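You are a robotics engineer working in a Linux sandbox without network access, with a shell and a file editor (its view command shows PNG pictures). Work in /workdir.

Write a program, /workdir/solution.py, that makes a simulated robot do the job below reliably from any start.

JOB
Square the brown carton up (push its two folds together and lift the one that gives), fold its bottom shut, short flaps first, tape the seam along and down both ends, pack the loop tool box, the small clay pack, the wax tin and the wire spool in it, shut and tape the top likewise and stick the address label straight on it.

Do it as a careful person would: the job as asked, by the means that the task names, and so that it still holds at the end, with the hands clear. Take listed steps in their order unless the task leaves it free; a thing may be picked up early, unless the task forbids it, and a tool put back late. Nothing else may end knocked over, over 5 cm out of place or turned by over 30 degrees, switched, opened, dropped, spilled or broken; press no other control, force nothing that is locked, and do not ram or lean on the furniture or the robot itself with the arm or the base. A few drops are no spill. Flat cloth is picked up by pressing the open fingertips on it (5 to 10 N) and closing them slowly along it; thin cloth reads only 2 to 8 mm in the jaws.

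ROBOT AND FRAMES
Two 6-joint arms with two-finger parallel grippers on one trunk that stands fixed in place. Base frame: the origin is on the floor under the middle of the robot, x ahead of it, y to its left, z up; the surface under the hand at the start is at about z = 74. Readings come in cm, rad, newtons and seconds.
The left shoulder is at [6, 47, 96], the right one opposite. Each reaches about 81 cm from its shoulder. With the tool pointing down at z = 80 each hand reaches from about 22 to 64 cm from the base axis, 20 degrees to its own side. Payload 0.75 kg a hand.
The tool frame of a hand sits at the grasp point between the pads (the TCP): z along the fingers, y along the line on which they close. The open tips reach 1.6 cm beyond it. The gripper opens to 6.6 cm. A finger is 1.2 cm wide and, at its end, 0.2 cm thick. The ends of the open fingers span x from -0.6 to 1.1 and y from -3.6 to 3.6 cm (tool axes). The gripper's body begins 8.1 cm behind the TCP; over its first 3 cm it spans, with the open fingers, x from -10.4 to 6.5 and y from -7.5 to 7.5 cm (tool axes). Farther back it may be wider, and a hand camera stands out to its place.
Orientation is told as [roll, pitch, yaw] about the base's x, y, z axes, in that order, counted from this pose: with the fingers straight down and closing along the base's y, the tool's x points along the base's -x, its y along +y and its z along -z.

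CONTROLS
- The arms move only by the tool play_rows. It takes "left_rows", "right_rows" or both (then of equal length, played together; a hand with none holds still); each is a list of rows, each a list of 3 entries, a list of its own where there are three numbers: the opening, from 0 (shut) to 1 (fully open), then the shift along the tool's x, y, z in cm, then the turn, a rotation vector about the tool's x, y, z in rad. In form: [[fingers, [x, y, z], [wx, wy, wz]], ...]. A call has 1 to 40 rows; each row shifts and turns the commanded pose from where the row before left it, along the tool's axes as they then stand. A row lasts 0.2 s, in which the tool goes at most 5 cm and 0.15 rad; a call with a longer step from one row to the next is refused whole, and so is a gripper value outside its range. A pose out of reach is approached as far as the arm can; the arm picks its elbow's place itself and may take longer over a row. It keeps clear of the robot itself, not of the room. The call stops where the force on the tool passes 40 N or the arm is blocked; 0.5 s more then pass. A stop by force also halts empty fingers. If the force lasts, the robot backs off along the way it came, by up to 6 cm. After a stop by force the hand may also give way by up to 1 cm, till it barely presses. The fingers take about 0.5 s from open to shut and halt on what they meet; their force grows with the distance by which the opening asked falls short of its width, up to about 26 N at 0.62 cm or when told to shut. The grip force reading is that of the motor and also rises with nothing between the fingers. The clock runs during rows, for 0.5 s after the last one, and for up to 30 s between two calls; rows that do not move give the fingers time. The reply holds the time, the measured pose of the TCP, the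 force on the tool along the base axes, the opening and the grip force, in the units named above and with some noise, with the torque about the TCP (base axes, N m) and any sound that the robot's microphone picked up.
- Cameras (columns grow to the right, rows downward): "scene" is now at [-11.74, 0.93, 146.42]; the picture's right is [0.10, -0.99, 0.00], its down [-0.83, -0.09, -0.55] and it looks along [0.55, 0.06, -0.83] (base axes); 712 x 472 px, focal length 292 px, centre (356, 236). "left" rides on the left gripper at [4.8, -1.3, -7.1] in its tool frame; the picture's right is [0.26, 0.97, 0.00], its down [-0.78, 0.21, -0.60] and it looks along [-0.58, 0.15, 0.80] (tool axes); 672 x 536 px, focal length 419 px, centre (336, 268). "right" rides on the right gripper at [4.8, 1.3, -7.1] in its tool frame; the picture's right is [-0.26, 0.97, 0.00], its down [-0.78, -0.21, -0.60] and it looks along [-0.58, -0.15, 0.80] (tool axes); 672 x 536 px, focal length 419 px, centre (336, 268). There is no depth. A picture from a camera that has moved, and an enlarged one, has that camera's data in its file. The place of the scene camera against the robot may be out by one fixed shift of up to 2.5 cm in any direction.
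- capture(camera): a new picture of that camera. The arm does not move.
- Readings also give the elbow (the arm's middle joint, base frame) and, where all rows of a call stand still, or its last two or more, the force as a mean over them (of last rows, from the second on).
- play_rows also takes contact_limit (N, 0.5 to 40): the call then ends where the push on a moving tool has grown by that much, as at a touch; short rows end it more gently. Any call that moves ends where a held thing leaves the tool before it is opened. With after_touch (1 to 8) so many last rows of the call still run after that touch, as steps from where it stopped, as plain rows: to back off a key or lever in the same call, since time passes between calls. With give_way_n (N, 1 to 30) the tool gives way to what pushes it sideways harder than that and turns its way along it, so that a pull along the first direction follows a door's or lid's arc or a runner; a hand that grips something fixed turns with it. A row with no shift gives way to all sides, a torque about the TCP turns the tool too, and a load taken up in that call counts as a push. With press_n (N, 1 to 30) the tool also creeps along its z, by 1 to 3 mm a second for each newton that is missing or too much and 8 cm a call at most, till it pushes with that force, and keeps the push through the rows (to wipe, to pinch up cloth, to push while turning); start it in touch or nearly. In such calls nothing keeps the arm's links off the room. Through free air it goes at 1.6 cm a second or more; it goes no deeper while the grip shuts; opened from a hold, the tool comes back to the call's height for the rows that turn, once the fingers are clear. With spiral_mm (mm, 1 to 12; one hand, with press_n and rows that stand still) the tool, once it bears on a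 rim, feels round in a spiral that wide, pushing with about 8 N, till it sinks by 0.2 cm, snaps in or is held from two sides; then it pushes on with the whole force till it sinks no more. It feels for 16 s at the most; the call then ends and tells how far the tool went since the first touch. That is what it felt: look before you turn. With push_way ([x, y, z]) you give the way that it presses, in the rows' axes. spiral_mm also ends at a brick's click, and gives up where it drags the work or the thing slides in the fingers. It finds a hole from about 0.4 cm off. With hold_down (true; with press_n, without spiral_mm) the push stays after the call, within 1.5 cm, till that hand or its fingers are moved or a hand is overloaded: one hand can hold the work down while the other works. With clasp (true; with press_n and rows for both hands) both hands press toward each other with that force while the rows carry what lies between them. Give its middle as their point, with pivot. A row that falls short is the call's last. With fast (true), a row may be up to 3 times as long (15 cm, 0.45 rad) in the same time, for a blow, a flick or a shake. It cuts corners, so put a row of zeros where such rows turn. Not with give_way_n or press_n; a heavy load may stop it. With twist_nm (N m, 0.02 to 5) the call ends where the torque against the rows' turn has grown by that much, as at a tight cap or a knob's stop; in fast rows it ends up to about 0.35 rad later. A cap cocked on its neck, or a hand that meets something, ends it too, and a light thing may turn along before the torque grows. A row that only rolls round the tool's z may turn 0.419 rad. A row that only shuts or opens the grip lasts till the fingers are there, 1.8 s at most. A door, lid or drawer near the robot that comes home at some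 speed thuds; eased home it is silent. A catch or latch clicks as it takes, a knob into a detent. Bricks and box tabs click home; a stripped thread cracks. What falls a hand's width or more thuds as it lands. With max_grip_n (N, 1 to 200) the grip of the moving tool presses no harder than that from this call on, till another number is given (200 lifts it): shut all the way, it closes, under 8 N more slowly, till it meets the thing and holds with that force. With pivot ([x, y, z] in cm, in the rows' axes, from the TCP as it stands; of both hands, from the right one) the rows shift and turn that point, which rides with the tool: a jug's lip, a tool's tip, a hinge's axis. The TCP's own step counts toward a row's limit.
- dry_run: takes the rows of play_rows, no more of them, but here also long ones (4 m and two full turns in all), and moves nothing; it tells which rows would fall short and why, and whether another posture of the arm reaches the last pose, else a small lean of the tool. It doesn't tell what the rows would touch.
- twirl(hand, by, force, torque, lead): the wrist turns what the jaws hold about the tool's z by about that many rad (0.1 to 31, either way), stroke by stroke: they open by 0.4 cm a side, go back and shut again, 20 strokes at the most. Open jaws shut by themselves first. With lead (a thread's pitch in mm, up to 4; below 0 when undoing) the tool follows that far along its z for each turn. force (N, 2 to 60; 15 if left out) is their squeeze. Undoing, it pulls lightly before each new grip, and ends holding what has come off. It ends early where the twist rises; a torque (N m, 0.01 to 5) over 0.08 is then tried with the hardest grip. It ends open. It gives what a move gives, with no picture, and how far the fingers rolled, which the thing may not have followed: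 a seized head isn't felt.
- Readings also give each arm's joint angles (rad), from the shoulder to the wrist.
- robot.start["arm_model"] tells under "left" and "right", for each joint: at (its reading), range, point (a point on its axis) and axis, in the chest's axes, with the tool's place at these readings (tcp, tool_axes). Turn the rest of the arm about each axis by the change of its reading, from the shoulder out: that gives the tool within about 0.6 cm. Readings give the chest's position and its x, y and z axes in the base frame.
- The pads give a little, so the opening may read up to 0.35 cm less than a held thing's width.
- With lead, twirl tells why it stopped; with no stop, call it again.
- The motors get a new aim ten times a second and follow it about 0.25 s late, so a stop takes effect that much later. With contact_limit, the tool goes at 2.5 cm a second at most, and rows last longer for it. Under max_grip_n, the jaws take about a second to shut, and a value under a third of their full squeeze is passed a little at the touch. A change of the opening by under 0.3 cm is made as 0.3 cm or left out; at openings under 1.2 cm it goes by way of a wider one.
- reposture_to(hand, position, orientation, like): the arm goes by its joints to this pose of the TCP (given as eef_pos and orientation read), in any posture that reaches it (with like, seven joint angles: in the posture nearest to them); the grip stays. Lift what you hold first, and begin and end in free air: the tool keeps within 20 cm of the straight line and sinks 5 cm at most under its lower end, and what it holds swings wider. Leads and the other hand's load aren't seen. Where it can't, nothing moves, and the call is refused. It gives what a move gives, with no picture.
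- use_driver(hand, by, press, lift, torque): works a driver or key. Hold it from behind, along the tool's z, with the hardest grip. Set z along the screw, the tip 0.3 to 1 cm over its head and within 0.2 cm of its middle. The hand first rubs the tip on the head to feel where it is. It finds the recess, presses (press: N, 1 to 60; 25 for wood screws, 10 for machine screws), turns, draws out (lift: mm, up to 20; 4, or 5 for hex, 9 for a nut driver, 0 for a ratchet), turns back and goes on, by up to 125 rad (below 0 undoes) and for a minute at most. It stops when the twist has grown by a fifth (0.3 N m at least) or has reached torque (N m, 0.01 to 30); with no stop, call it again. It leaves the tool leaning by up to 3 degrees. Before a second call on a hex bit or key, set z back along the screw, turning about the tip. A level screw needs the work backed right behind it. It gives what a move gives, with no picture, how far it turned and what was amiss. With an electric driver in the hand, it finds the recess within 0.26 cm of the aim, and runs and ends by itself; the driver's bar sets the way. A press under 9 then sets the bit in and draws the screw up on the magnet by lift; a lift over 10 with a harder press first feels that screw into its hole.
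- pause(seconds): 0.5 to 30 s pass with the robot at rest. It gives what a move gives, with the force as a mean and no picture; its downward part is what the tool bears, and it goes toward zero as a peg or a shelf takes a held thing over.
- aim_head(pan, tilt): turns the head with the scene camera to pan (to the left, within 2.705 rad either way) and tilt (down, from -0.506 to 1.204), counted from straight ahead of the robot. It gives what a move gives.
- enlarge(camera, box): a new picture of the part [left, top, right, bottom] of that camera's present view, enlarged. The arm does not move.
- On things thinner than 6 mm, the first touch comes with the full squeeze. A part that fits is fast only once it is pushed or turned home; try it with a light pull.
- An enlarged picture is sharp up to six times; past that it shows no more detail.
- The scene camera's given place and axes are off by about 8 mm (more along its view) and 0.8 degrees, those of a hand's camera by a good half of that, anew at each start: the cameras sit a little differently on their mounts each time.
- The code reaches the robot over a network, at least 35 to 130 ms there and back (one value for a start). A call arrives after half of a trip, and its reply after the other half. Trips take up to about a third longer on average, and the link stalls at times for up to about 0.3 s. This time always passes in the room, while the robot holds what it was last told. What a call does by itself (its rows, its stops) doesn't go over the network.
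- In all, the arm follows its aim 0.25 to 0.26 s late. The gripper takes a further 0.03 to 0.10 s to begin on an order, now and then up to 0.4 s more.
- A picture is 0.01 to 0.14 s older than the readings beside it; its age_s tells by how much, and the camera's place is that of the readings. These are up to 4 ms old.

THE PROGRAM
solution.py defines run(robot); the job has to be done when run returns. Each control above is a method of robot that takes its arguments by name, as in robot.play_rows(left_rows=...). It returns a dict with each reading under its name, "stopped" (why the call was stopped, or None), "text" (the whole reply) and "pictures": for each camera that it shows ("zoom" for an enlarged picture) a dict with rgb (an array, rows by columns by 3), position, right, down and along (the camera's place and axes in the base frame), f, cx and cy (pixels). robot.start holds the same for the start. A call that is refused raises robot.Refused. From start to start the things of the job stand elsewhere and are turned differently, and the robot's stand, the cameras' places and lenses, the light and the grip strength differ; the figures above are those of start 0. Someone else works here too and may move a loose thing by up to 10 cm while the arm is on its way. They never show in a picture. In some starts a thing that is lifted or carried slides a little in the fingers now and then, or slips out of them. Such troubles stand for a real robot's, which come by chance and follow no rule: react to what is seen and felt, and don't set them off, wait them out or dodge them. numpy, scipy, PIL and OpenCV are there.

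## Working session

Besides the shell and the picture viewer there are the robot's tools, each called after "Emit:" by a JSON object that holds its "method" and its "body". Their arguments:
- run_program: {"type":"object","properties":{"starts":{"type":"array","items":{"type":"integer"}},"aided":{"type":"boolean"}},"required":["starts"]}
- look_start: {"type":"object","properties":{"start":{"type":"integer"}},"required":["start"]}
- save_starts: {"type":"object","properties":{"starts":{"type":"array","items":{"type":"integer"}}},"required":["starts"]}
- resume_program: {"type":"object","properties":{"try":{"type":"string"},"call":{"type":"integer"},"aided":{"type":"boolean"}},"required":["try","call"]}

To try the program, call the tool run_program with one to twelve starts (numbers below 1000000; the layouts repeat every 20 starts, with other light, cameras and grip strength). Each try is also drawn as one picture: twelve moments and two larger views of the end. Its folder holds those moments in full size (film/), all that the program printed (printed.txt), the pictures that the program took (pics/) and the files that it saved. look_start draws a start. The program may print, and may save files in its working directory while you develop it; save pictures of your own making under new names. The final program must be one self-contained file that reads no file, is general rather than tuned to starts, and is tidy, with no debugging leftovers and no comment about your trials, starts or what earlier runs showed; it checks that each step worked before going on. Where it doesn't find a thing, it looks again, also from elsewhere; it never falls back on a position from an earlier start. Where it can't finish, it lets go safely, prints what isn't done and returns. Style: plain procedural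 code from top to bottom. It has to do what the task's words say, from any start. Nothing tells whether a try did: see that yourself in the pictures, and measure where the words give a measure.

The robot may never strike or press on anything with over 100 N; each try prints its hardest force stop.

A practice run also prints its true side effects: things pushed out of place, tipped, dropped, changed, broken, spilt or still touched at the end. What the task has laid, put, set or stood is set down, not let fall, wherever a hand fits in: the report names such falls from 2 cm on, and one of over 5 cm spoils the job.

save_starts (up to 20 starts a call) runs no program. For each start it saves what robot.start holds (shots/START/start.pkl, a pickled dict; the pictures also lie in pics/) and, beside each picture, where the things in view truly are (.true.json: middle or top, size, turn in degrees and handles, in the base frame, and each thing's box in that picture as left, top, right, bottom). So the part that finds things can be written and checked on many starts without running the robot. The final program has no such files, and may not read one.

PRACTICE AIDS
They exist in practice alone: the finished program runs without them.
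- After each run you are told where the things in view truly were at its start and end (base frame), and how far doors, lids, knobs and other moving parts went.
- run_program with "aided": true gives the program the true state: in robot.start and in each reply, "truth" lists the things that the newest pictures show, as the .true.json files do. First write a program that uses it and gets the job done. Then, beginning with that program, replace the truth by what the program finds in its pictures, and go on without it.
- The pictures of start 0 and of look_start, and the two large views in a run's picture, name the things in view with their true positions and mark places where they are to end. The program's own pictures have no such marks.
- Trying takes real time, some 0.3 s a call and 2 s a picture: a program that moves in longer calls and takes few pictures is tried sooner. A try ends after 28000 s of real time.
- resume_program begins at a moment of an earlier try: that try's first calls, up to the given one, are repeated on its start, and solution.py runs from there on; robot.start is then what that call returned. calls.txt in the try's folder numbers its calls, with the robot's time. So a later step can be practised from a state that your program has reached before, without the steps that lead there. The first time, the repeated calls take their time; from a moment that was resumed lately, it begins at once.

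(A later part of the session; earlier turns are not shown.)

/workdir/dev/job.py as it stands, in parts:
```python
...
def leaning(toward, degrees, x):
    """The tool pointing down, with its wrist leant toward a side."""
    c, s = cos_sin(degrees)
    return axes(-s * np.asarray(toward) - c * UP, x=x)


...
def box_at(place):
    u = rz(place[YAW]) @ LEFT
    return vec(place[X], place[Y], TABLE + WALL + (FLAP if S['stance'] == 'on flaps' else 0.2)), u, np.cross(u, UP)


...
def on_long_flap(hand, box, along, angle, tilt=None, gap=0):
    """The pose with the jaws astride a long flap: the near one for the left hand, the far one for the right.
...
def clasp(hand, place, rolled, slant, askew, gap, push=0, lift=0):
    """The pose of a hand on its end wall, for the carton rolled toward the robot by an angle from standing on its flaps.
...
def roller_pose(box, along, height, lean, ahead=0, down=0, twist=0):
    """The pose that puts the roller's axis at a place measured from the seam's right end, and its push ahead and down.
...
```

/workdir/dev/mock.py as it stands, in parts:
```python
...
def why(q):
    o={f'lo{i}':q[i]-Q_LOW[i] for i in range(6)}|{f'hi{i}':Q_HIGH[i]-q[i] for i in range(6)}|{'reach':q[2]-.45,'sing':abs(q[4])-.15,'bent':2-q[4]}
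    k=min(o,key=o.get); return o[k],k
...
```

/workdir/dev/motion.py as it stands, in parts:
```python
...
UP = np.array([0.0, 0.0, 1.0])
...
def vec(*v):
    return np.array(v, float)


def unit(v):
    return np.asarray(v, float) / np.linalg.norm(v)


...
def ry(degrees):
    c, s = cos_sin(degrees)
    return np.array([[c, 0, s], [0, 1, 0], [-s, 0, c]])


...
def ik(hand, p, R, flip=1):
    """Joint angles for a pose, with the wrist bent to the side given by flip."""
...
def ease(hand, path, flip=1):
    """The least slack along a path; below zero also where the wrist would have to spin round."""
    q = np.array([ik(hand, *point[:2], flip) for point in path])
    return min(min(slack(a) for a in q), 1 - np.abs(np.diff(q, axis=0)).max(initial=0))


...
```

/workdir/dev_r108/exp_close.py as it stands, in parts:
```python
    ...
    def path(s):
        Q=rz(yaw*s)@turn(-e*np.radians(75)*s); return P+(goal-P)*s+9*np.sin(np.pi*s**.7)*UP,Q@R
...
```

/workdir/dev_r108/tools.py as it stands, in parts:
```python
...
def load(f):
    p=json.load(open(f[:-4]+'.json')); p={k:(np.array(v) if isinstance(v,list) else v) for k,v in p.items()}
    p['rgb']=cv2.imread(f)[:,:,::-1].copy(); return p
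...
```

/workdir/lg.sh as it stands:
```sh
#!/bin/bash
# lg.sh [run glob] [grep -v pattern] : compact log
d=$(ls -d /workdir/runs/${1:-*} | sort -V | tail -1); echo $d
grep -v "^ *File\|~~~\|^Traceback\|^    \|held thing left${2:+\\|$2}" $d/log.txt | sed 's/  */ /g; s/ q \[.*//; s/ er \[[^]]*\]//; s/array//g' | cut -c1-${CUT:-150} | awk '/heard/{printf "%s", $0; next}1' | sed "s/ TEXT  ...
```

View /workdir/v/a.png

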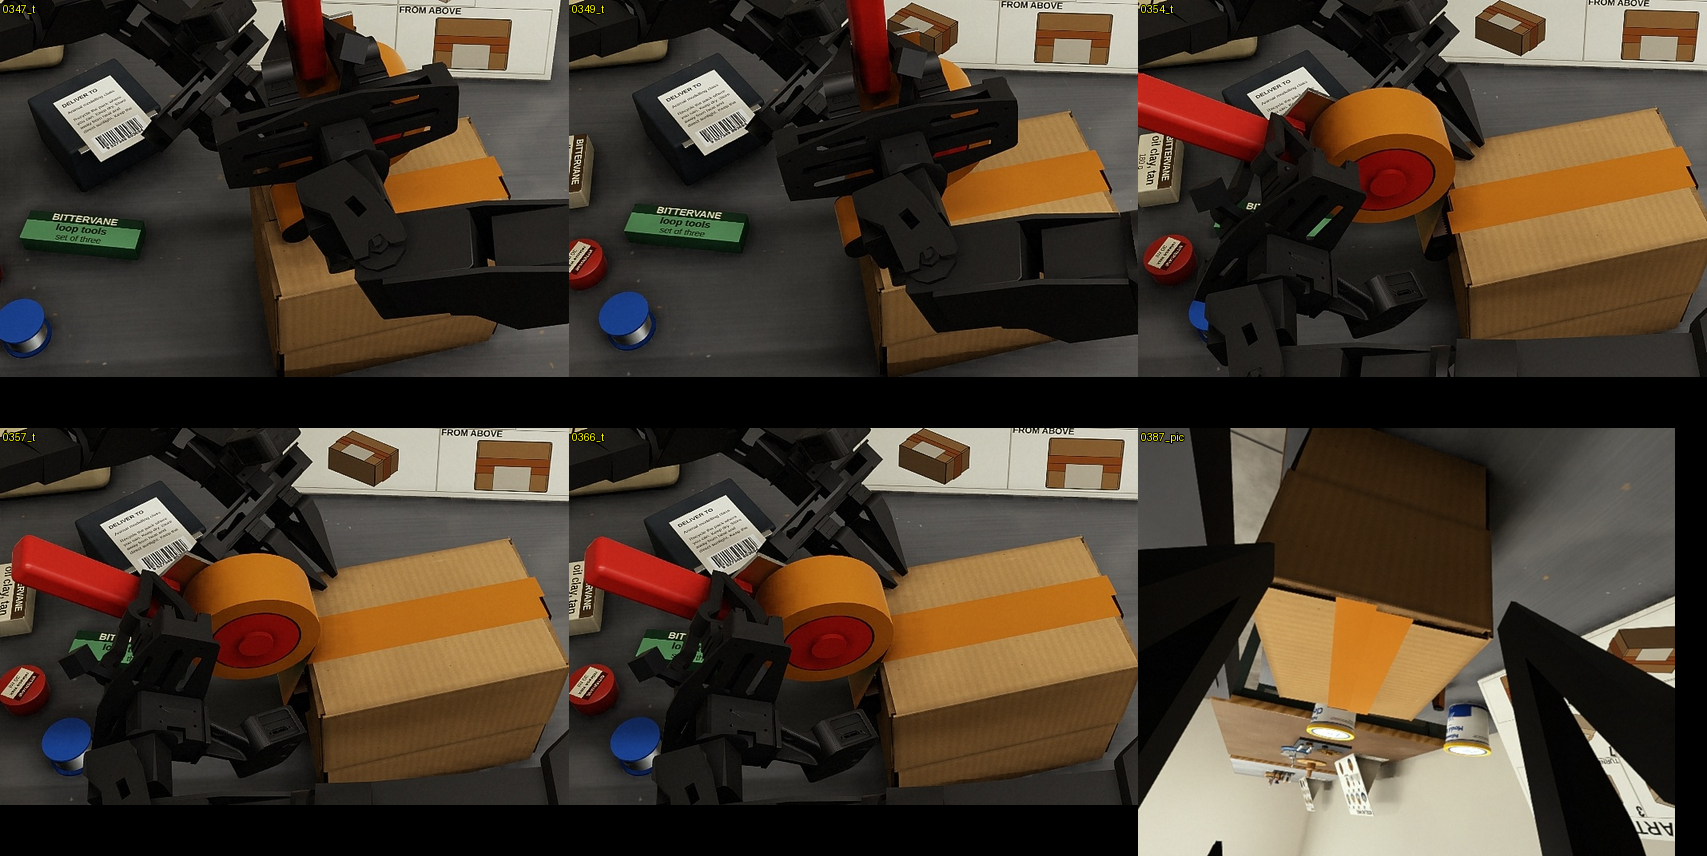

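```bash
cd /workdir && python3 -c "
import pickle,sys
sys.path.insert(0,'dev')
n,S,T,TT=pickle.load(open('runs/109_start27/ck_7.pkl','rb'))
print(T['red tape gun']); print(T['brown carton inside']); print(S['station'],S['carton'])
"; CUT=170 ./lg.sh 108_start27 | grep -A6 'tape \[20' | head -24; cat dev/mock.py
```

```text
{'name': 'red tape gun', 'centre': [45.2, -42.7, 76.9], 'size': [30.7, 12.5, 5.8], 'yaw': 4.0, 'tilt': 0, 'foot_top_z': [74.0, 79.8], 'handles': [[36.0, -45.2, 76.9]]}
{'name': 'brown carton inside', 'top': [32.6, -10.1, 90.6], 'size': [20.8, 13.8], 'yaw': -80.0}
[ 33.5 -10.4  11. ] [ 33.1875 -10.65    10.0625  -1.125   90.      90.      90.      90.    ]
 [339] rip [340] rip [341] rip [342] rip [343] rip[343] tape [20. 1.2 15. ] r [20.1 -0.1 1.6] F [-0. -7. 6.] L [ 1. -0. 12.] w 2.17
 [344] rip[344] tape [22.4 1.2 24. ] r [22.7 -0.1 1.5] F [ 1. -6. 6.] L [ 1. -1. 14.] w 2.17
[348] tape [24.4 -2. 54. ] r [24.6 0.1 -1.6] F [ -0. -14. -4.] L [-0. -1. 13.] w 2.17
[350] tape wall r [24.2 0.2 -6.8] F [-0. 10. -3.] L [ 2. -2. 20.] w 2.66
 [354] snap[366] carton [ 33.2 -10.6 10.2 -1.3 90. 90. 90. 90. ] 0.59 1.00 rb93
[367] note tint [3.6 3.6 3.6 3.5 3.7 3.6 3.8 3.8 3.8]
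[370] note tint [ 0.1 -0.1 -0.1]
--
 [419] rip [420] rip [421] rip [422] rip [423] rip[423] tape [20. 1.2 15. ] r [20.1 0. 1.7] F [ 0. -7. 6.] L [-1. -0. 15.] w 2.17
 [424] rip[424] tape [22.4 1.2 24. ] r [22.2 0.1 1.5] F [-0. -7. 5.] L [ 0. 0. 16.] w 2.2
[428] tape [24.4 -2. 54. ] r [24.6 -0. -1.6] F [ -0. -12. -4.] L [ 0. -0. 15.] w 2.17
[430] tape wall r [23.9 0.2 -5.7] F [-0. 1. -2.] L [ 4. -3. 22.] w 2.62
 [434] snap[446] carton [ 33.1 -10.6 10.2 -1.3 90. 90. 90. 90. ] 0.60 0.99 rb93
[447] note tint [3.7 3.6 3.6 3.5 3.5 3.7 3.7 3.8 3.8]
[450] note tint [-0. -0.1 -0. ]
--
 [500] rip [501] rip [502] rip [503] rip [504] rip[504] tape [20. 1.2 15. ] r [20. -0.1 1.7] F [ 0. -7. 7.] L [-2. 3. 12.] w 2.17
 [505] rip[505] tape [22.4 1.2 24. ] r [22.5 -0.2 1.4] F [ 0. -6. 6.] L [-2. 1. 12.] w 2.2
[509] tape [24.4 -2. 54. ] r [24.5 0.1 -1.1] F [ 0. -6. -4.] L [-1. 1. 13.] w 2.17
[511] tape wall r [24. 0.4 -5.9] F [-1. -2. -2.] L [-3. 1. 16.] w 2.62
 [515] snap[527] carton [ 33.2 -11. 10.6 -1.7 90. 90. 90. 90. ] 0.60 0.99 rb93
[528] note tint [3.6 3.6 3.7 3.6 3.6 3.7 3.7 3.7 3.7]
[531] note tint [-0.1 -0.1 0.1]
"""logic check: ideal robot, stubbed vision"""
import sys,pickle,dis,builtins; sys.path.insert(0,'/workdir/dev')
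import motion,vision,job,front,back
from back import *
from layouts import things
MODS=(motion,vision,job,front,back)
def undefined():
    for m in MODS:
        def walk(c):
            for i in dis.get_instructions(c):
                if i.opname in('LOAD_GLOBAL',) and not hasattr(m,i.argval) and not hasattr(builtins,i.argval): print('UNDEFINED',m.__name__,c.co_name,i.argval)
            for k in c.co_consts:
                if hasattr(k,'co_code'): walk(k)
        walk(compile(open(m.__file__).read(),m.__file__,'exec'))
def why(q):
    o={f'lo{i}':q[i]-Q_LOW[i] for i in range(6)}|{f'hi{i}':Q_HIGH[i]-q[i] for i in range(6)}|{'reach':q[2]-.45,'sing':abs(q[4])-.15,'bent':2-q[4]}
    k=min(o,key=o.get); return o[k],k
class Rb:
    class Refused(Exception): pass
    def __init__(s,k):
        s.start=pickle.load(open(f'/workdir/shots/{k}/start.pkl','rb')); s.n=0; s.rows=0
    def rep(s):
        r=dict(stopped=None,text='heard: rip'); s.n+=1
        for h in HANDS:
            if 'q' not in S[h]: return s.start
            q=S[h]['q']; p,R=fk(h,q); held=S[h]['holds']
            r.update({h+'_eef_pos':p,h+'_orientation':Rot.from_matrix(R@DOWN.T).as_euler('xyz'),h+'_joint angles':np.insert(q,2,0),h+'_width':{'flap':.3,'tape gun':2.2,'label':0}.get(held,3.5 if held else S[h]['grip']*6.6)})
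        return r
    def play_rows(s,**k): s.rows+=len(k.get('left_rows',k.get('right_rows'))); return s.rep()
    def reposture_to(s,hand,like,**k):
        if 'q' in S[hand]: S[hand]['q']=np.delete(like,2)
        return s.rep() if all('q' in S.get(h,{}) for h in HANDS) else s.start
    def pause(s,**k): return s.rep()
W={}
def setall(**k):
    for m in MODS:
        for n,f in k.items(): setattr(m,n,f)
cmd=motion.command
def command(h,q):
    s=why(q)
    if np.abs(q-S[h]['q']).max()>1: s=min(s,(-1,'spin'))
    fr=sys._getframe(2)
    while fr.f_code.co_name in('move','shift','swing','approach','withdraw','settle','grip','press','roll_on','both','steer'): fr=fr.f_back
    key=(fr.f_code.co_name,h); W[key]=min(W.get(key,(9,'')),s); return cmd(h,q)
def sim(k):
    T=things(k); N={'loop tool box':'loop tool box','clay pack':'small clay pack','wire spool':'wire spool','wax tin':'wax tin'}
    ox,oy=np.array(T.get('lid',T.get('shellac tub'))['centre'][:2])-[46,52.5]
    c=T['brown carton inside']; e=rz(c['yaw']); flat=vec(*(np.array(c['top'][:2])+4.2*e[:2,1]+7.5*e[:2,0]),c['yaw'])
    def cal(r): S['scene']={}; park(r,*HANDS); return flat
    def fi(shot,name,*a):
        if name not in S['things']: t=T.get(N[name],dict(centre=[64+ox,35+oy],yaw=0)); S['things'][name]=(*t['centre'][:2],t['yaw'],*ITEMS[name][0])
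        return True
    def fl(*a):
        t=T['address label']; p=vec(*t['centre'][:2],t['yaw']%180-90); S['things'].update(label=(*p,*LABEL),feeder=(*beyond(p,2),*FEEDER)); return True
    def fg(*a):
        p=S['gun']=vec(39.6+ox,-40.6+oy,10); S['things'].update({n:(*beyond(p,*o),*s) for n,(o,s,_) in GUN.items()}); return True
    def ft(*a): S['things']['tub']=(46+ox,52.5+oy,0,*TUB)
    def fc(shot,g,stance,free):
        g=g.copy(); f=sys._getframe(2).f_code.co_name if sys._getframe(1).f_code.co_name=='<genexpr>' else sys._getframe(1).f_code.co_name
        if f in('wall_angle','<genexpr>','max'): return g,1-abs(g[3]+15)/200,1
        if f=='find_stance': return g,float(stance==['on flaps','lying','on bottom'][S['attempt']]),1
        return g,1,1
    wa=front.__dict__.setdefault('wa0',front.wall_angle)
    def wang(r): wa(r); S['flat']=S['goal']; S['carton'][3]=0; S['carton'][:3]=beyond(S['goal'],-7.5)+vec(0,0,90); return [0,70,86][S['attempt']]
    setall(calibrate=cal,find_item=fi,find_label=fl,find_gun=fg,find_tub=ft,fit_carton=fc,take=lambda *a:{},close_up=lambda *a:{},table_edge=lambda s:26+ox,
           find_flat=lambda r,g:flat if S.setdefault('ff',[]).append(1) or len(S['ff'])==1 else S['goal'],covered=lambda *a:(1,1),item_colour=lambda *a:0,shows_tape=lambda *a:True,command=command,wall_angle=wang)
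    W.clear(); r=Rb(k); run(r); print(k,'calls',r.n,'rows',r.rows,'skew',S.get('skew'),' '.join(f'{a}/{h[0]}:{v[1]}{v[0]:.2f}' for (a,h),v in W.items() if v[0]<.08))
if __name__=='__main__':
    undefined()
    for k in eval(sys.argv[1]): sim(k)
```

```bash
cd /workdir && for s in 23 26; do CUT=170 ./lg.sh 108_start$s | grep -B1 -A6 'tape \[20' | head -9;  CUT=170 ./lg.sh 108_start$s | grep 'lb9\|lb10' | head -2; done; for s in 20 22 25 28 21 27; do CUT=170 ./lg.sh 108_start$s | grep 'variant\|90. 90. 90. 90. .*lb' | head -2; done
cat > /tmp/t.py <<'E'
import sys; sys.path.insert(0,'/workdir/dev')
from mock import *
S['stance']='on flaps'
def e(h,ps):
    r=[why(ik(h,*p[:2])) for p in ps]; m=min(r); return f'{m[1]}{m[0]:.2f}'
for st in ('on flaps','on bottom'):
  S['stance']=st; print(st)
  for x in (33.5,37):
    for y,yaw in ((-10.4,11),(-12,11),(-14,11),(-10.4,16),(-12,16),(-14,6),(-16,6)):
        box=c,u,w=box_at(vec(x,y,yaw)); wall=SEAM+1.25
        best=max([0]+[l for l in range(40,80) if ease('right',[roller_pose(box,wall+.5,-5.7,l)])>.2])
        side=unit(w+u)
        print(x,y,yaw,'lean',best,'rw',e('right',[roller_pose(box,-3.2,-5.5,-32),roller_pose(box,-1.25,3,-32,0,0,15)]),'top',e('right',[roller_pose(box,2.5,1.25,7,0,0,t) for t in (0,8)]+[roller_pose(box,2.5,2.8,-12)]),
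          'hold',e('left',[at(c+6*u+.6*UP,leaning(u,45,-u)),at(c+6*u+8*UP,leaning(u,45,-u))]),'far',e('left',[at(c+5.5*w+7.5*u+k*UP,leaning(side,58,side)) for k in (1,9)]),
          'flap',e('left',[on_long_flap('left',box,4.5,a) for a in (-28,0,50)]),'clasp',e('left',[clasp('left',vec(x,y,yaw),0,55,0,0)]))
E
python3 /tmp/t.py
```

```text
 [338] rip [339] rip [340] rip[340] tape [ 9. 1.2 10. ] r [ 8.8 -0.1 1.6] F [ 1. -5. 8.] L [ 0. -0. 18.] w 2.16
 [348] rip [349] rip [350] rip [351] rip [352] rip[352] tape [20. 1.2 15. ] r [19.9 -0. 1.6] F [-1. -7. 7.] L [-3. 1. 12.] w 2.16
 [353] rip[353] tape [22.4 1.2 24. ] r [22.4 -0.1 1.6] F [-1. -6. 6.] L [-2. 0. 14.] w 2.16
[357] tape [24.4 -2. 53. ] r [24.5 0. -1.4] F [ -1. -12. -4.] L [ 1. -1. 15.] w 2.16
 [359] rip[359] tape wall r [23.4 0. -5. ] F [-1. 8. -2.] L [ 3. -1. 21.] w 2.48
 [360] STOP stopped in row 4 (right hand): the force on the tool passed its limit at 40 N (the readings are from after the stop); the commanded pose is now the me
[360] MISHAP stopped in row 4 (right hand): the force on the tool passed its limit at 40 N (the readings are from after the stop); the commanded pose is now the measured 
[360] at l tip [38.2 -2.2 92. ] e [-0. -0.1 -0. ] F [-4. 4. 2.] w 1.7
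[318] carton [ 34.1 -10.4 9.5 -3. 90. 90. 90. 90. ] 0.48 0.90 lb97 lw87 fb90 bb90 rb92 lt1 ft1 bt1
 [299] rip [301] rip [302] rip[302] tape [ 9. 1.2 10. ] r [9.2 0.2 1.8] F [-1. -6. 7.] L [ 2. -2. 18.] w 2.26
 [311] rip [313] rip [314] rip [315] rip[315] tape [20. 1.2 15. ] r [19.8 0. 1.8] F [-1. -7. 5.] L [ 1. -1. 15.] w 2.18
 [316] rip[316] tape [22.4 1.2 24. ] r [22.6 -0.2 1.6] F [-0. -9. 4.] L [ 2. -0. 17.] w 2.2
[320] tape [24.4 -2. 54. ] r [24.4 0.1 -1.4] F [ -1. -13. -4.] L [ 1. -1. 16.] w 2.18
[322] tape wall r [24. 0.2 -5.4] F [-0. 6. -3.] L [-2. 0. 19.] w 2.59
 [323] STOP stopped in row 4 (right hand): the force on the tool passed its limit at 40 N (the readings are from after the stop); the commanded pose is now the me
 [323] snap[323] MISHAP stopped in row 4 (right hand): the force on the tool passed its limit at 40 N (the readings are from after the stop); the commanded pose is now the measured 
[323] at l tip [37.5 -2.4 92. ] e [-0.2 -0.1 -0.1] F [-3. 3. 2.] w 1.6
[279] carton [ 33.6 -10.7 9.7 -1.1 90. 90. 90. 90. ] 0.53 0.92 lb98 lw89 fb91 bb91 lt1 rb98 ft2 bt0
[353] carton [ 39.3 -10.5 38.6 -46.9 -26. 33. 90. 90. ] 0.12 -0.31 fb91 lb98 rb98 bb91 lw89 ft1
variant 1
[272] carton [ 33.6 -10.6 11.6 -2.2 90. 90. 90. 90. ] 0.55 0.92 lb98 lw87 fb90 bb91 lt0 rb103 ft1 bt0
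variant 1
[376] carton [ 36.7 -10.5 8.8 -3. 90. 90. 90. 90. ] 0.51 0.93 lb94 lw88 fb89 bb91 rb102 lt1 bt0 ft1
variant 1
[265] carton [ 33.2 -10.8 9.5 -0.9 90. 90. 90. 90. ] 0.56 0.91 lb101 lw89 bb91 fb91 rb103 lt1 bt0 ft1
variant 1
[430] carton [ 33.7 -10.7 10.2 -0.6 90. 90. 90. 90. ] 0.50 0.91 lb96 lw89 fb91 bb91 lt0 rb102 ft1 bt0
variant 1
[282] carton [ 33.6 -10.6 12.3 -1.3 90. 90. 90. 90. ] 0.51 0.92 lb92 lw88 fb90 bb90 rb95 lt0 ft1 bt0
variant 0
[308] carton [ 33.2 -10.8 10.4 -1.7 90. 90. 90. 90. ] 0.53 0.92 lb95 lw87 fb90 bb90 rb93 lt0 ft2 bt0
on flaps
33.5 -10.4 11 lean 49 rw lo30.13 top hi20.67 hold sing0.26 far hi10.45 flap hi10.49 clasp sing0.22
33.5 -12 11 lean 54 rw lo30.01 top hi20.63 hold sing0.27 far hi10.41 flap hi10.44 clasp sing0.21
33.5 -14 11 lean 61 rw hi3-0.02 top hi20.59 hold sing0.29 far reach0.31 flap hi10.36 clasp sing0.19
33.5 -10.4 16 lean 57 rw hi3-0.06 top sing0.54 hold sing0.18 far hi10.53 flap hi10.54 clasp sing0.12
33.5 -12 16 lean 62 rw hi3-0.09 top sing0.49 hold sing0.20 far hi10.50 flap hi10.49 clasp sing0.10
33.5 -14 6 lean 54 rw lo30.13 top hi20.59 hold sing0.37 far reach-0.16 flap reach0.27 clasp sing0.30
33.5 -16 6 lean 61 rw lo3-0.07 top hi20.55 hold sing0.39 far reach-0.25 flap reach0.01 clasp sing0.29
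37 -10.4 11 lean 48 rw lo30.04 top sing0.60 hold sing0.33 far reach0.26 flap hi10.39 clasp sing0.28
37 -12 11 lean 53 rw lo3-0.06 top sing0.56 hold sing0.34 far reach0.11 flap hi10.33 clasp sing0.26
37 -14 11 lean 60 rw lo3-0.04 top sing0.50 hold sing0.35 far reach-0.25 flap reach0.16 clasp sing0.25
37 -10.4 16 lean 56 rw lo3-0.05 top sing0.46 hold sing0.25 far hi10.43 flap hi10.45 clasp sing0.17
37 -12 16 lean 62 rw hi30.02 top sing0.42 hold sing0.26 far hi10.39 flap hi10.40 clasp sing0.16
37 -14 6 lean 52 rw lo30.04 top hi20.65 hold sing0.44 far reach-0.25 flap reach-0.25 clasp sing0.36
37 -16 6 lean 59 rw hi3-0.06 top sing0.59 hold sing0.46 far reach-0.25 flap reach-0.25 clasp sing0.35
on bottom
33.5 -10.4 11 lean 42 rw lo30.10 top hi20.53 hold sing0.14 far hi10.33 flap hi10.38 clasp sing0.22
33.5 -12 11 lean 46 rw lo3-0.01 top hi20.49 hold sing0.14 far hi10.29 flap hi10.34 clasp sing0.21
33.5 -14 11 lean 52 rw hi3-0.03 top hi20.44 hold sing0.15 far hi10.24 flap hi10.27 clasp sing0.19
33.5 -10.4 16 lean 48 rw hi3-0.06 top hi20.53 hold sing0.05 far hi10.41 flap hi10.43 clasp sing0.12
33.5 -12 16 lean 53 rw hi3-0.09 top hi20.49 hold sing0.05 far hi10.38 flap hi10.39 clasp sing0.10
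33.5 -14 6 lean 46 rw lo30.09 top hi20.44 hold sing0.24 far hi10.12 flap hi10.20 clasp sing0.30
33.5 -16 6 lean 51 rw lo3-0.08 top hi20.39 hold sing0.25 far reach-0.07 flap hi10.10 clasp sing0.29
37 -10.4 11 lean 41 rw lo30.02 top hi20.60 hold sing0.21 far hi10.22 flap hi10.29 clasp sing0.28
37 -12 11 lean 45 rw lo3-0.07 top hi20.56 hold sing0.21 far hi10.18 flap hi10.24 clasp sing0.26
37 -14 11 lean 51 rw lo3-0.06 top hi20.51 hold sing0.22 far hi10.10 flap hi10.16 clasp sing0.25
37 -10.4 16 lean 47 rw lo3-0.06 top lo30.56 hold sing0.11 far hi10.32 flap hi10.35 clasp sing0.17
37 -12 16 lean 52 rw hi3-0.02 top lo30.49 hold sing0.12 far hi10.28 flap hi10.30 clasp sing0.16
37 -14 6 lean 45 rw lo30.02 top hi20.51 hold sing0.31 far reach-0.25 flap hi10.04 clasp sing0.36
37 -16 6 lean 50 rw hi3-0.06 top hi20.46 hold sing0.33 far reach-0.25 flap reach-0.25 clasp sing0.35
```

```bash
cd /workdir && cat > /tmp/t.py <<'E'
import sys; sys.path.insert(0,'/workdir/dev')
from mock import *
def e(h,ps,flip=1):
    r=[why(ik(h,*p[:2],flip)) for p in ps]; m=min(r); return f'{m[1]}{m[0]:.2f}'
def rp(th,*a):
    p,R,_,_=roller_pose(*a); return p,R@ry(th)
for th in (0,8,14,20):
 for st in ('on flaps','on bottom'):
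  S['stance']=st
  for x in (33.5,37):
    for y,yaw in ((-10.4,11),(-10.4,7),(-12,9)):
        box=c,u,w=box_at(vec(x,y,yaw)); wall=SEAM+1.25
        best=max([0]+[l for l in range(40,90) if ease('right',[rp(th,box,wall+.5,-5.7,l)])>.2])
        rw=[rp(th,box,-3.2,-5.5,-32),rp(th,box,-1.25,3,-32,0,0,15),rp(th,box,2.5,2.8,-12),rp(th,box,2.5,1.25,7)]
        print(th,st,x,y,yaw,'lean',best,e('right',[rp(th,box,wall+.5,-5.7,best+1)]),'rw',np.round([ik('right',*p)[3] for p in rw],2),e('right',rw),'q4',np.round([ik('right',*p)[4] for p in rw+[rp(th,box,wall,-5.7,62)]],2),'wr',(lambda p,R:p-20*R[:,2])(*rp(th,box,wall,-5.7,62)).round(0))
E
python3 /tmp/t.py
```

```text
0 on flaps 33.5 -10.4 11 lean 49 hi10.19 rw [-2.92 -2.55 -1.93 -1.82] lo30.13 q4 [1.   0.58 0.85 1.02 1.39] wr [ 9. 13. 98.]
0 on flaps 33.5 -10.4 7 lean 43 hi10.19 rw [-2.69 -2.25 -1.83 -1.75] hi20.24 q4 [1.04 0.68 0.98 1.12 1.43] wr [11. 15. 98.]
0 on flaps 33.5 -12 9 lean 51 hi10.20 rw [-2.93 -2.52 -1.89 -1.8 ] lo30.12 q4 [1.   0.56 0.87 1.05 1.41] wr [10. 13. 98.]
0 on flaps 37 -10.4 11 lean 48 hi10.19 rw [-3.01 -2.75 -2.05 -1.9 ] lo30.04 q4 [0.99 0.57 0.75 0.92 1.33] wr [12. 13. 98.]
0 on flaps 37 -10.4 7 lean 42 hi10.18 rw [-2.81 -2.46 -1.93 -1.82] lo30.24 q4 [1.01 0.64 0.87 1.02 1.38] wr [14. 15. 98.]
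0 on flaps 37 -12 9 lean 50 hi10.19 rw [-3.02 -2.73 -2.02 -1.88] lo30.03 q4 [0.99 0.56 0.77 0.95 1.35] wr [13. 13. 98.]
0 on bottom 33.5 -10.4 11 lean 42 hi10.19 rw [-2.96 -2.76 -2.16 -1.98] lo30.10 q4 [1.49 0.96 1.   1.12 1.39] wr [ 9. 13. 90.]
0 on bottom 33.5 -10.4 7 lean 0 hi10.61 rw [-2.75 -2.52 -2.02 -1.87] hi20.23 q4 [1.53 1.01 1.09 1.19 1.43] wr [11. 15. 90.]
0 on bottom 33.5 -12 9 lean 44 hi10.19 rw [-2.97 -2.75 -2.12 -1.95] lo30.09 q4 [1.54 0.95 1.02 1.14 1.41] wr [10. 13. 90.]
0 on bottom 37 -10.4 11 lean 41 hi10.19 rw [-3.03 -2.88 -2.29 -2.07] lo30.02 q4 [1.39 0.94 0.93 1.04 1.33] wr [12. 13. 90.]
0 on bottom 37 -10.4 7 lean 0 hi10.59 rw [-2.86 -2.67 -2.14 -1.97] lo30.19 q4 [1.44 0.97 1.01 1.11 1.38] wr [14. 15. 90.]
0 on bottom 37 -12 9 lean 43 hi10.19 rw [-3.04 -2.88 -2.26 -2.05] lo30.01 q4 [1.43 0.94 0.94 1.06 1.35] wr [13. 13. 90.]
8 on flaps 33.5 -10.4 11 lean 55 hi10.19 rw [-2.77 -2.41 -2.1  -2.02] lo30.28 q4 [1.29 0.86 1.02 1.12 1.28] wr [ 9. 11. 96.]
8 on flaps 33.5 -10.4 7 lean 49 hi10.19 rw [-2.57 -2.2  -1.99 -1.93] hi20.24 q4 [1.33 0.97 1.13 1.21 1.31] wr [11. 13. 96.]
8 on flaps 33.5 -12 9 lean 58 hi10.19 rw [-2.77 -2.38 -2.07 -1.99] hi20.23 q4 [1.3  0.85 1.04 1.15 1.3 ] wr [10. 10. 96.]
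8 on flaps 37 -10.4 11 lean 54 hi10.19 rw [-2.87 -2.56 -2.22 -2.11] lo30.19 q4 [1.25 0.82 0.94 1.03 1.22] wr [13. 11. 96.]
8 on flaps 37 -10.4 7 lean 47 hi10.19 rw [-2.69 -2.36 -2.1  -2.01] hi20.34 q4 [1.29 0.9  1.04 1.12 1.25] wr [15. 13. 96.]
8 on flaps 37 -12 9 lean 56 hi10.20 rw [-2.87 -2.54 -2.19 -2.09] lo30.19 q4 [1.26 0.82 0.95 1.06 1.25] wr [14. 10. 96.]
8 on bottom 33.5 -10.4 11 lean 44 hi10.20 rw [-2.78 -2.57 -2.24 -2.13] lo30.27 q4 [1.72 1.21 1.22 1.27 1.29] wr [ 9. 11. 89.]
8 on bottom 33.5 -10.4 7 lean 0 hi10.55 rw [-2.58 -2.37 -2.11 -2.02] bent0.25 q4 [1.75 1.26 1.29 1.33 1.32] wr [11. 13. 89.]
8 on bottom 33.5 -12 9 lean 47 hi10.19 rw [-2.78 -2.56 -2.21 -2.1 ] bent0.23 q4 [1.77 1.21 1.24 1.29 1.32] wr [10. 10. 89.]
8 on bottom 37 -10.4 11 lean 43 hi10.20 rw [-2.88 -2.68 -2.36 -2.23] lo30.17 q4 [1.62 1.16 1.15 1.2  1.24] wr [13. 11. 89.]
8 on bottom 37 -10.4 7 lean 0 hi10.53 rw [-2.71 -2.51 -2.22 -2.12] bent0.34 q4 [1.66 1.21 1.22 1.26 1.25] wr [15. 13. 89.]
8 on bottom 37 -12 9 lean 45 hi10.20 rw [-2.88 -2.68 -2.34 -2.2 ] lo30.17 q4 [1.66 1.17 1.17 1.22 1.26] wr [14. 10. 89.]
14 on flaps 33.5 -10.4 11 lean 60 hi10.19 rw [-2.68 -2.34 -2.2  -2.15] hi20.30 q4 [1.49 1.06 1.17 1.22 1.22] wr [10.  9. 95.]
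14 on flaps 33.5 -10.4 7 lean 53 hi10.19 rw [-2.48 -2.17 -2.08 -2.06] hi20.27 q4 [1.53 1.16 1.26 1.3  1.24] wr [11. 11. 95.]
14 on flaps 33.5 -12 9 lean 63 hi10.19 rw [-2.67 -2.32 -2.17 -2.12] hi20.25 q4 [1.51 1.06 1.18 1.24 1.25] wr [11.  8. 95.]
14 on flaps 37 -10.4 11 lean 58 hi10.20 rw [-2.77 -2.47 -2.31 -2.24] lo30.28 q4 [1.43 1.01 1.09 1.14 1.16] wr [14.  9. 95.]
14 on flaps 37 -10.4 7 lean 51 hi10.19 rw [-2.6  -2.3  -2.19 -2.14] hi20.36 q4 [1.47 1.09 1.18 1.21 1.18] wr [15. 11. 95.]
14 on flaps 37 -12 9 lean 61 hi10.20 rw [-2.77 -2.45 -2.28 -2.22] lo30.29 q4 [1.45 1.01 1.11 1.16 1.19] wr [14.  8. 95.]
14 on bottom 33.5 -10.4 11 lean 46 hi10.19 rw [-2.66 -2.45 -2.28 -2.22] bent0.14 q4 [1.86 1.37 1.38 1.4  1.25] wr [10.  9. 88.]
14 on bottom 33.5 -10.4 7 lean 40 hi10.20 rw [-2.44 -2.27 -2.15 -2.11] bent0.13 q4 [1.87 1.43 1.44 1.45 1.26] wr [11. 11. 88.]
14 on bottom 33.5 -12 9 lean 49 hi10.19 rw [-2.64 -2.43 -2.25 -2.19] bent0.09 q4 [1.91 1.39 1.41 1.42 1.27] wr [11.  8. 88.]
14 on bottom 37 -10.4 11 lean 45 hi10.19 rw [-2.77 -2.56 -2.4  -2.32] bent0.24 q4 [1.76 1.32 1.32 1.33 1.19] wr [14.  9. 88.]
14 on bottom 37 -10.4 7 lean 0 hi10.48 rw [-2.59 -2.4  -2.27 -2.21] bent0.21 q4 [1.79 1.37 1.38 1.38 1.2 ] wr [15. 11. 88.]
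14 on bottom 37 -12 9 lean 47 hi10.20 rw [-2.76 -2.55 -2.37 -2.3 ] bent0.20 q4 [1.8  1.34 1.34 1.36 1.22] wr [14.  8. 88.]
20 on flaps 33.5 -10.4 11 lean 65 hi10.20 rw [-2.58 -2.29 -2.27 -2.26] hi20.33 q4 [1.67 1.24 1.32 1.33 1.17] wr [11.  8. 94.]
20 on flaps 33.5 -10.4 7 lean 58 hi10.19 rw [-2.39 -2.14 -2.16 -2.17] bent0.30 q4 [1.7  1.33 1.4  1.4  1.19] wr [12.  9. 94.]
20 on flaps 33.5 -12 9 lean 69 hi10.19 rw [-2.57 -2.26 -2.25 -2.24] hi20.28 q4 [1.7  1.25 1.33 1.35 1.2 ] wr [12.  7. 94.]
20 on flaps 37 -10.4 11 lean 63 hi10.20 rw [-2.68 -2.39 -2.37 -2.36] lo30.37 q4 [1.6  1.19 1.25 1.26 1.12] wr [14.  8. 94.]
20 on flaps 37 -10.4 7 lean 55 hi10.20 rw [-2.52 -2.25 -2.26 -2.26] bent0.37 q4 [1.63 1.26 1.32 1.32 1.13] wr [16.  9. 94.]
20 on flaps 37 -12 9 lean 67 hi10.19 rw [-2.67 -2.38 -2.35 -2.34] bent0.38 q4 [1.62 1.19 1.26 1.28 1.14] wr [15.  7. 94.]
20 on bottom 33.5 -10.4 11 lean 47 hi10.20 rw [-2.53 -2.34 -2.31 -2.3 ] bent0.03 q4 [1.97 1.52 1.54 1.53 1.22] wr [11.  8. 87.]
20 on bottom 33.5 -10.4 7 lean 41 hi10.20 rw [-2.32 -2.18 -2.18 -2.19] bent0.03 q4 [1.97 1.57 1.59 1.57 1.22] wr [12.  9. 87.]
20 on bottom 33.5 -12 9 lean 50 hi10.20 rw [-2.5  -2.32 -2.28 -2.27] bent-0.02 q4 [2.02 1.54 1.57 1.56 1.24] wr [12.  7. 87.]
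20 on bottom 37 -10.4 11 lean 46 hi10.19 rw [-2.66 -2.46 -2.42 -2.4 ] bent0.12 q4 [1.88 1.46 1.48 1.47 1.16] wr [14.  8. 87.]
20 on bottom 37 -10.4 7 lean 0 hi10.43 rw [-2.48 -2.3  -2.29 -2.29] bent0.10 q4 [1.9  1.51 1.53 1.51 1.16] wr [16.  9. 87.]
20 on bottom 37 -12 9 lean 48 hi10.20 rw [-2.64 -2.44 -2.4  -2.38] bent0.08 q4 [1.92 1.48 1.51 1.49 1.19] wr [15.  7. 87.]
```

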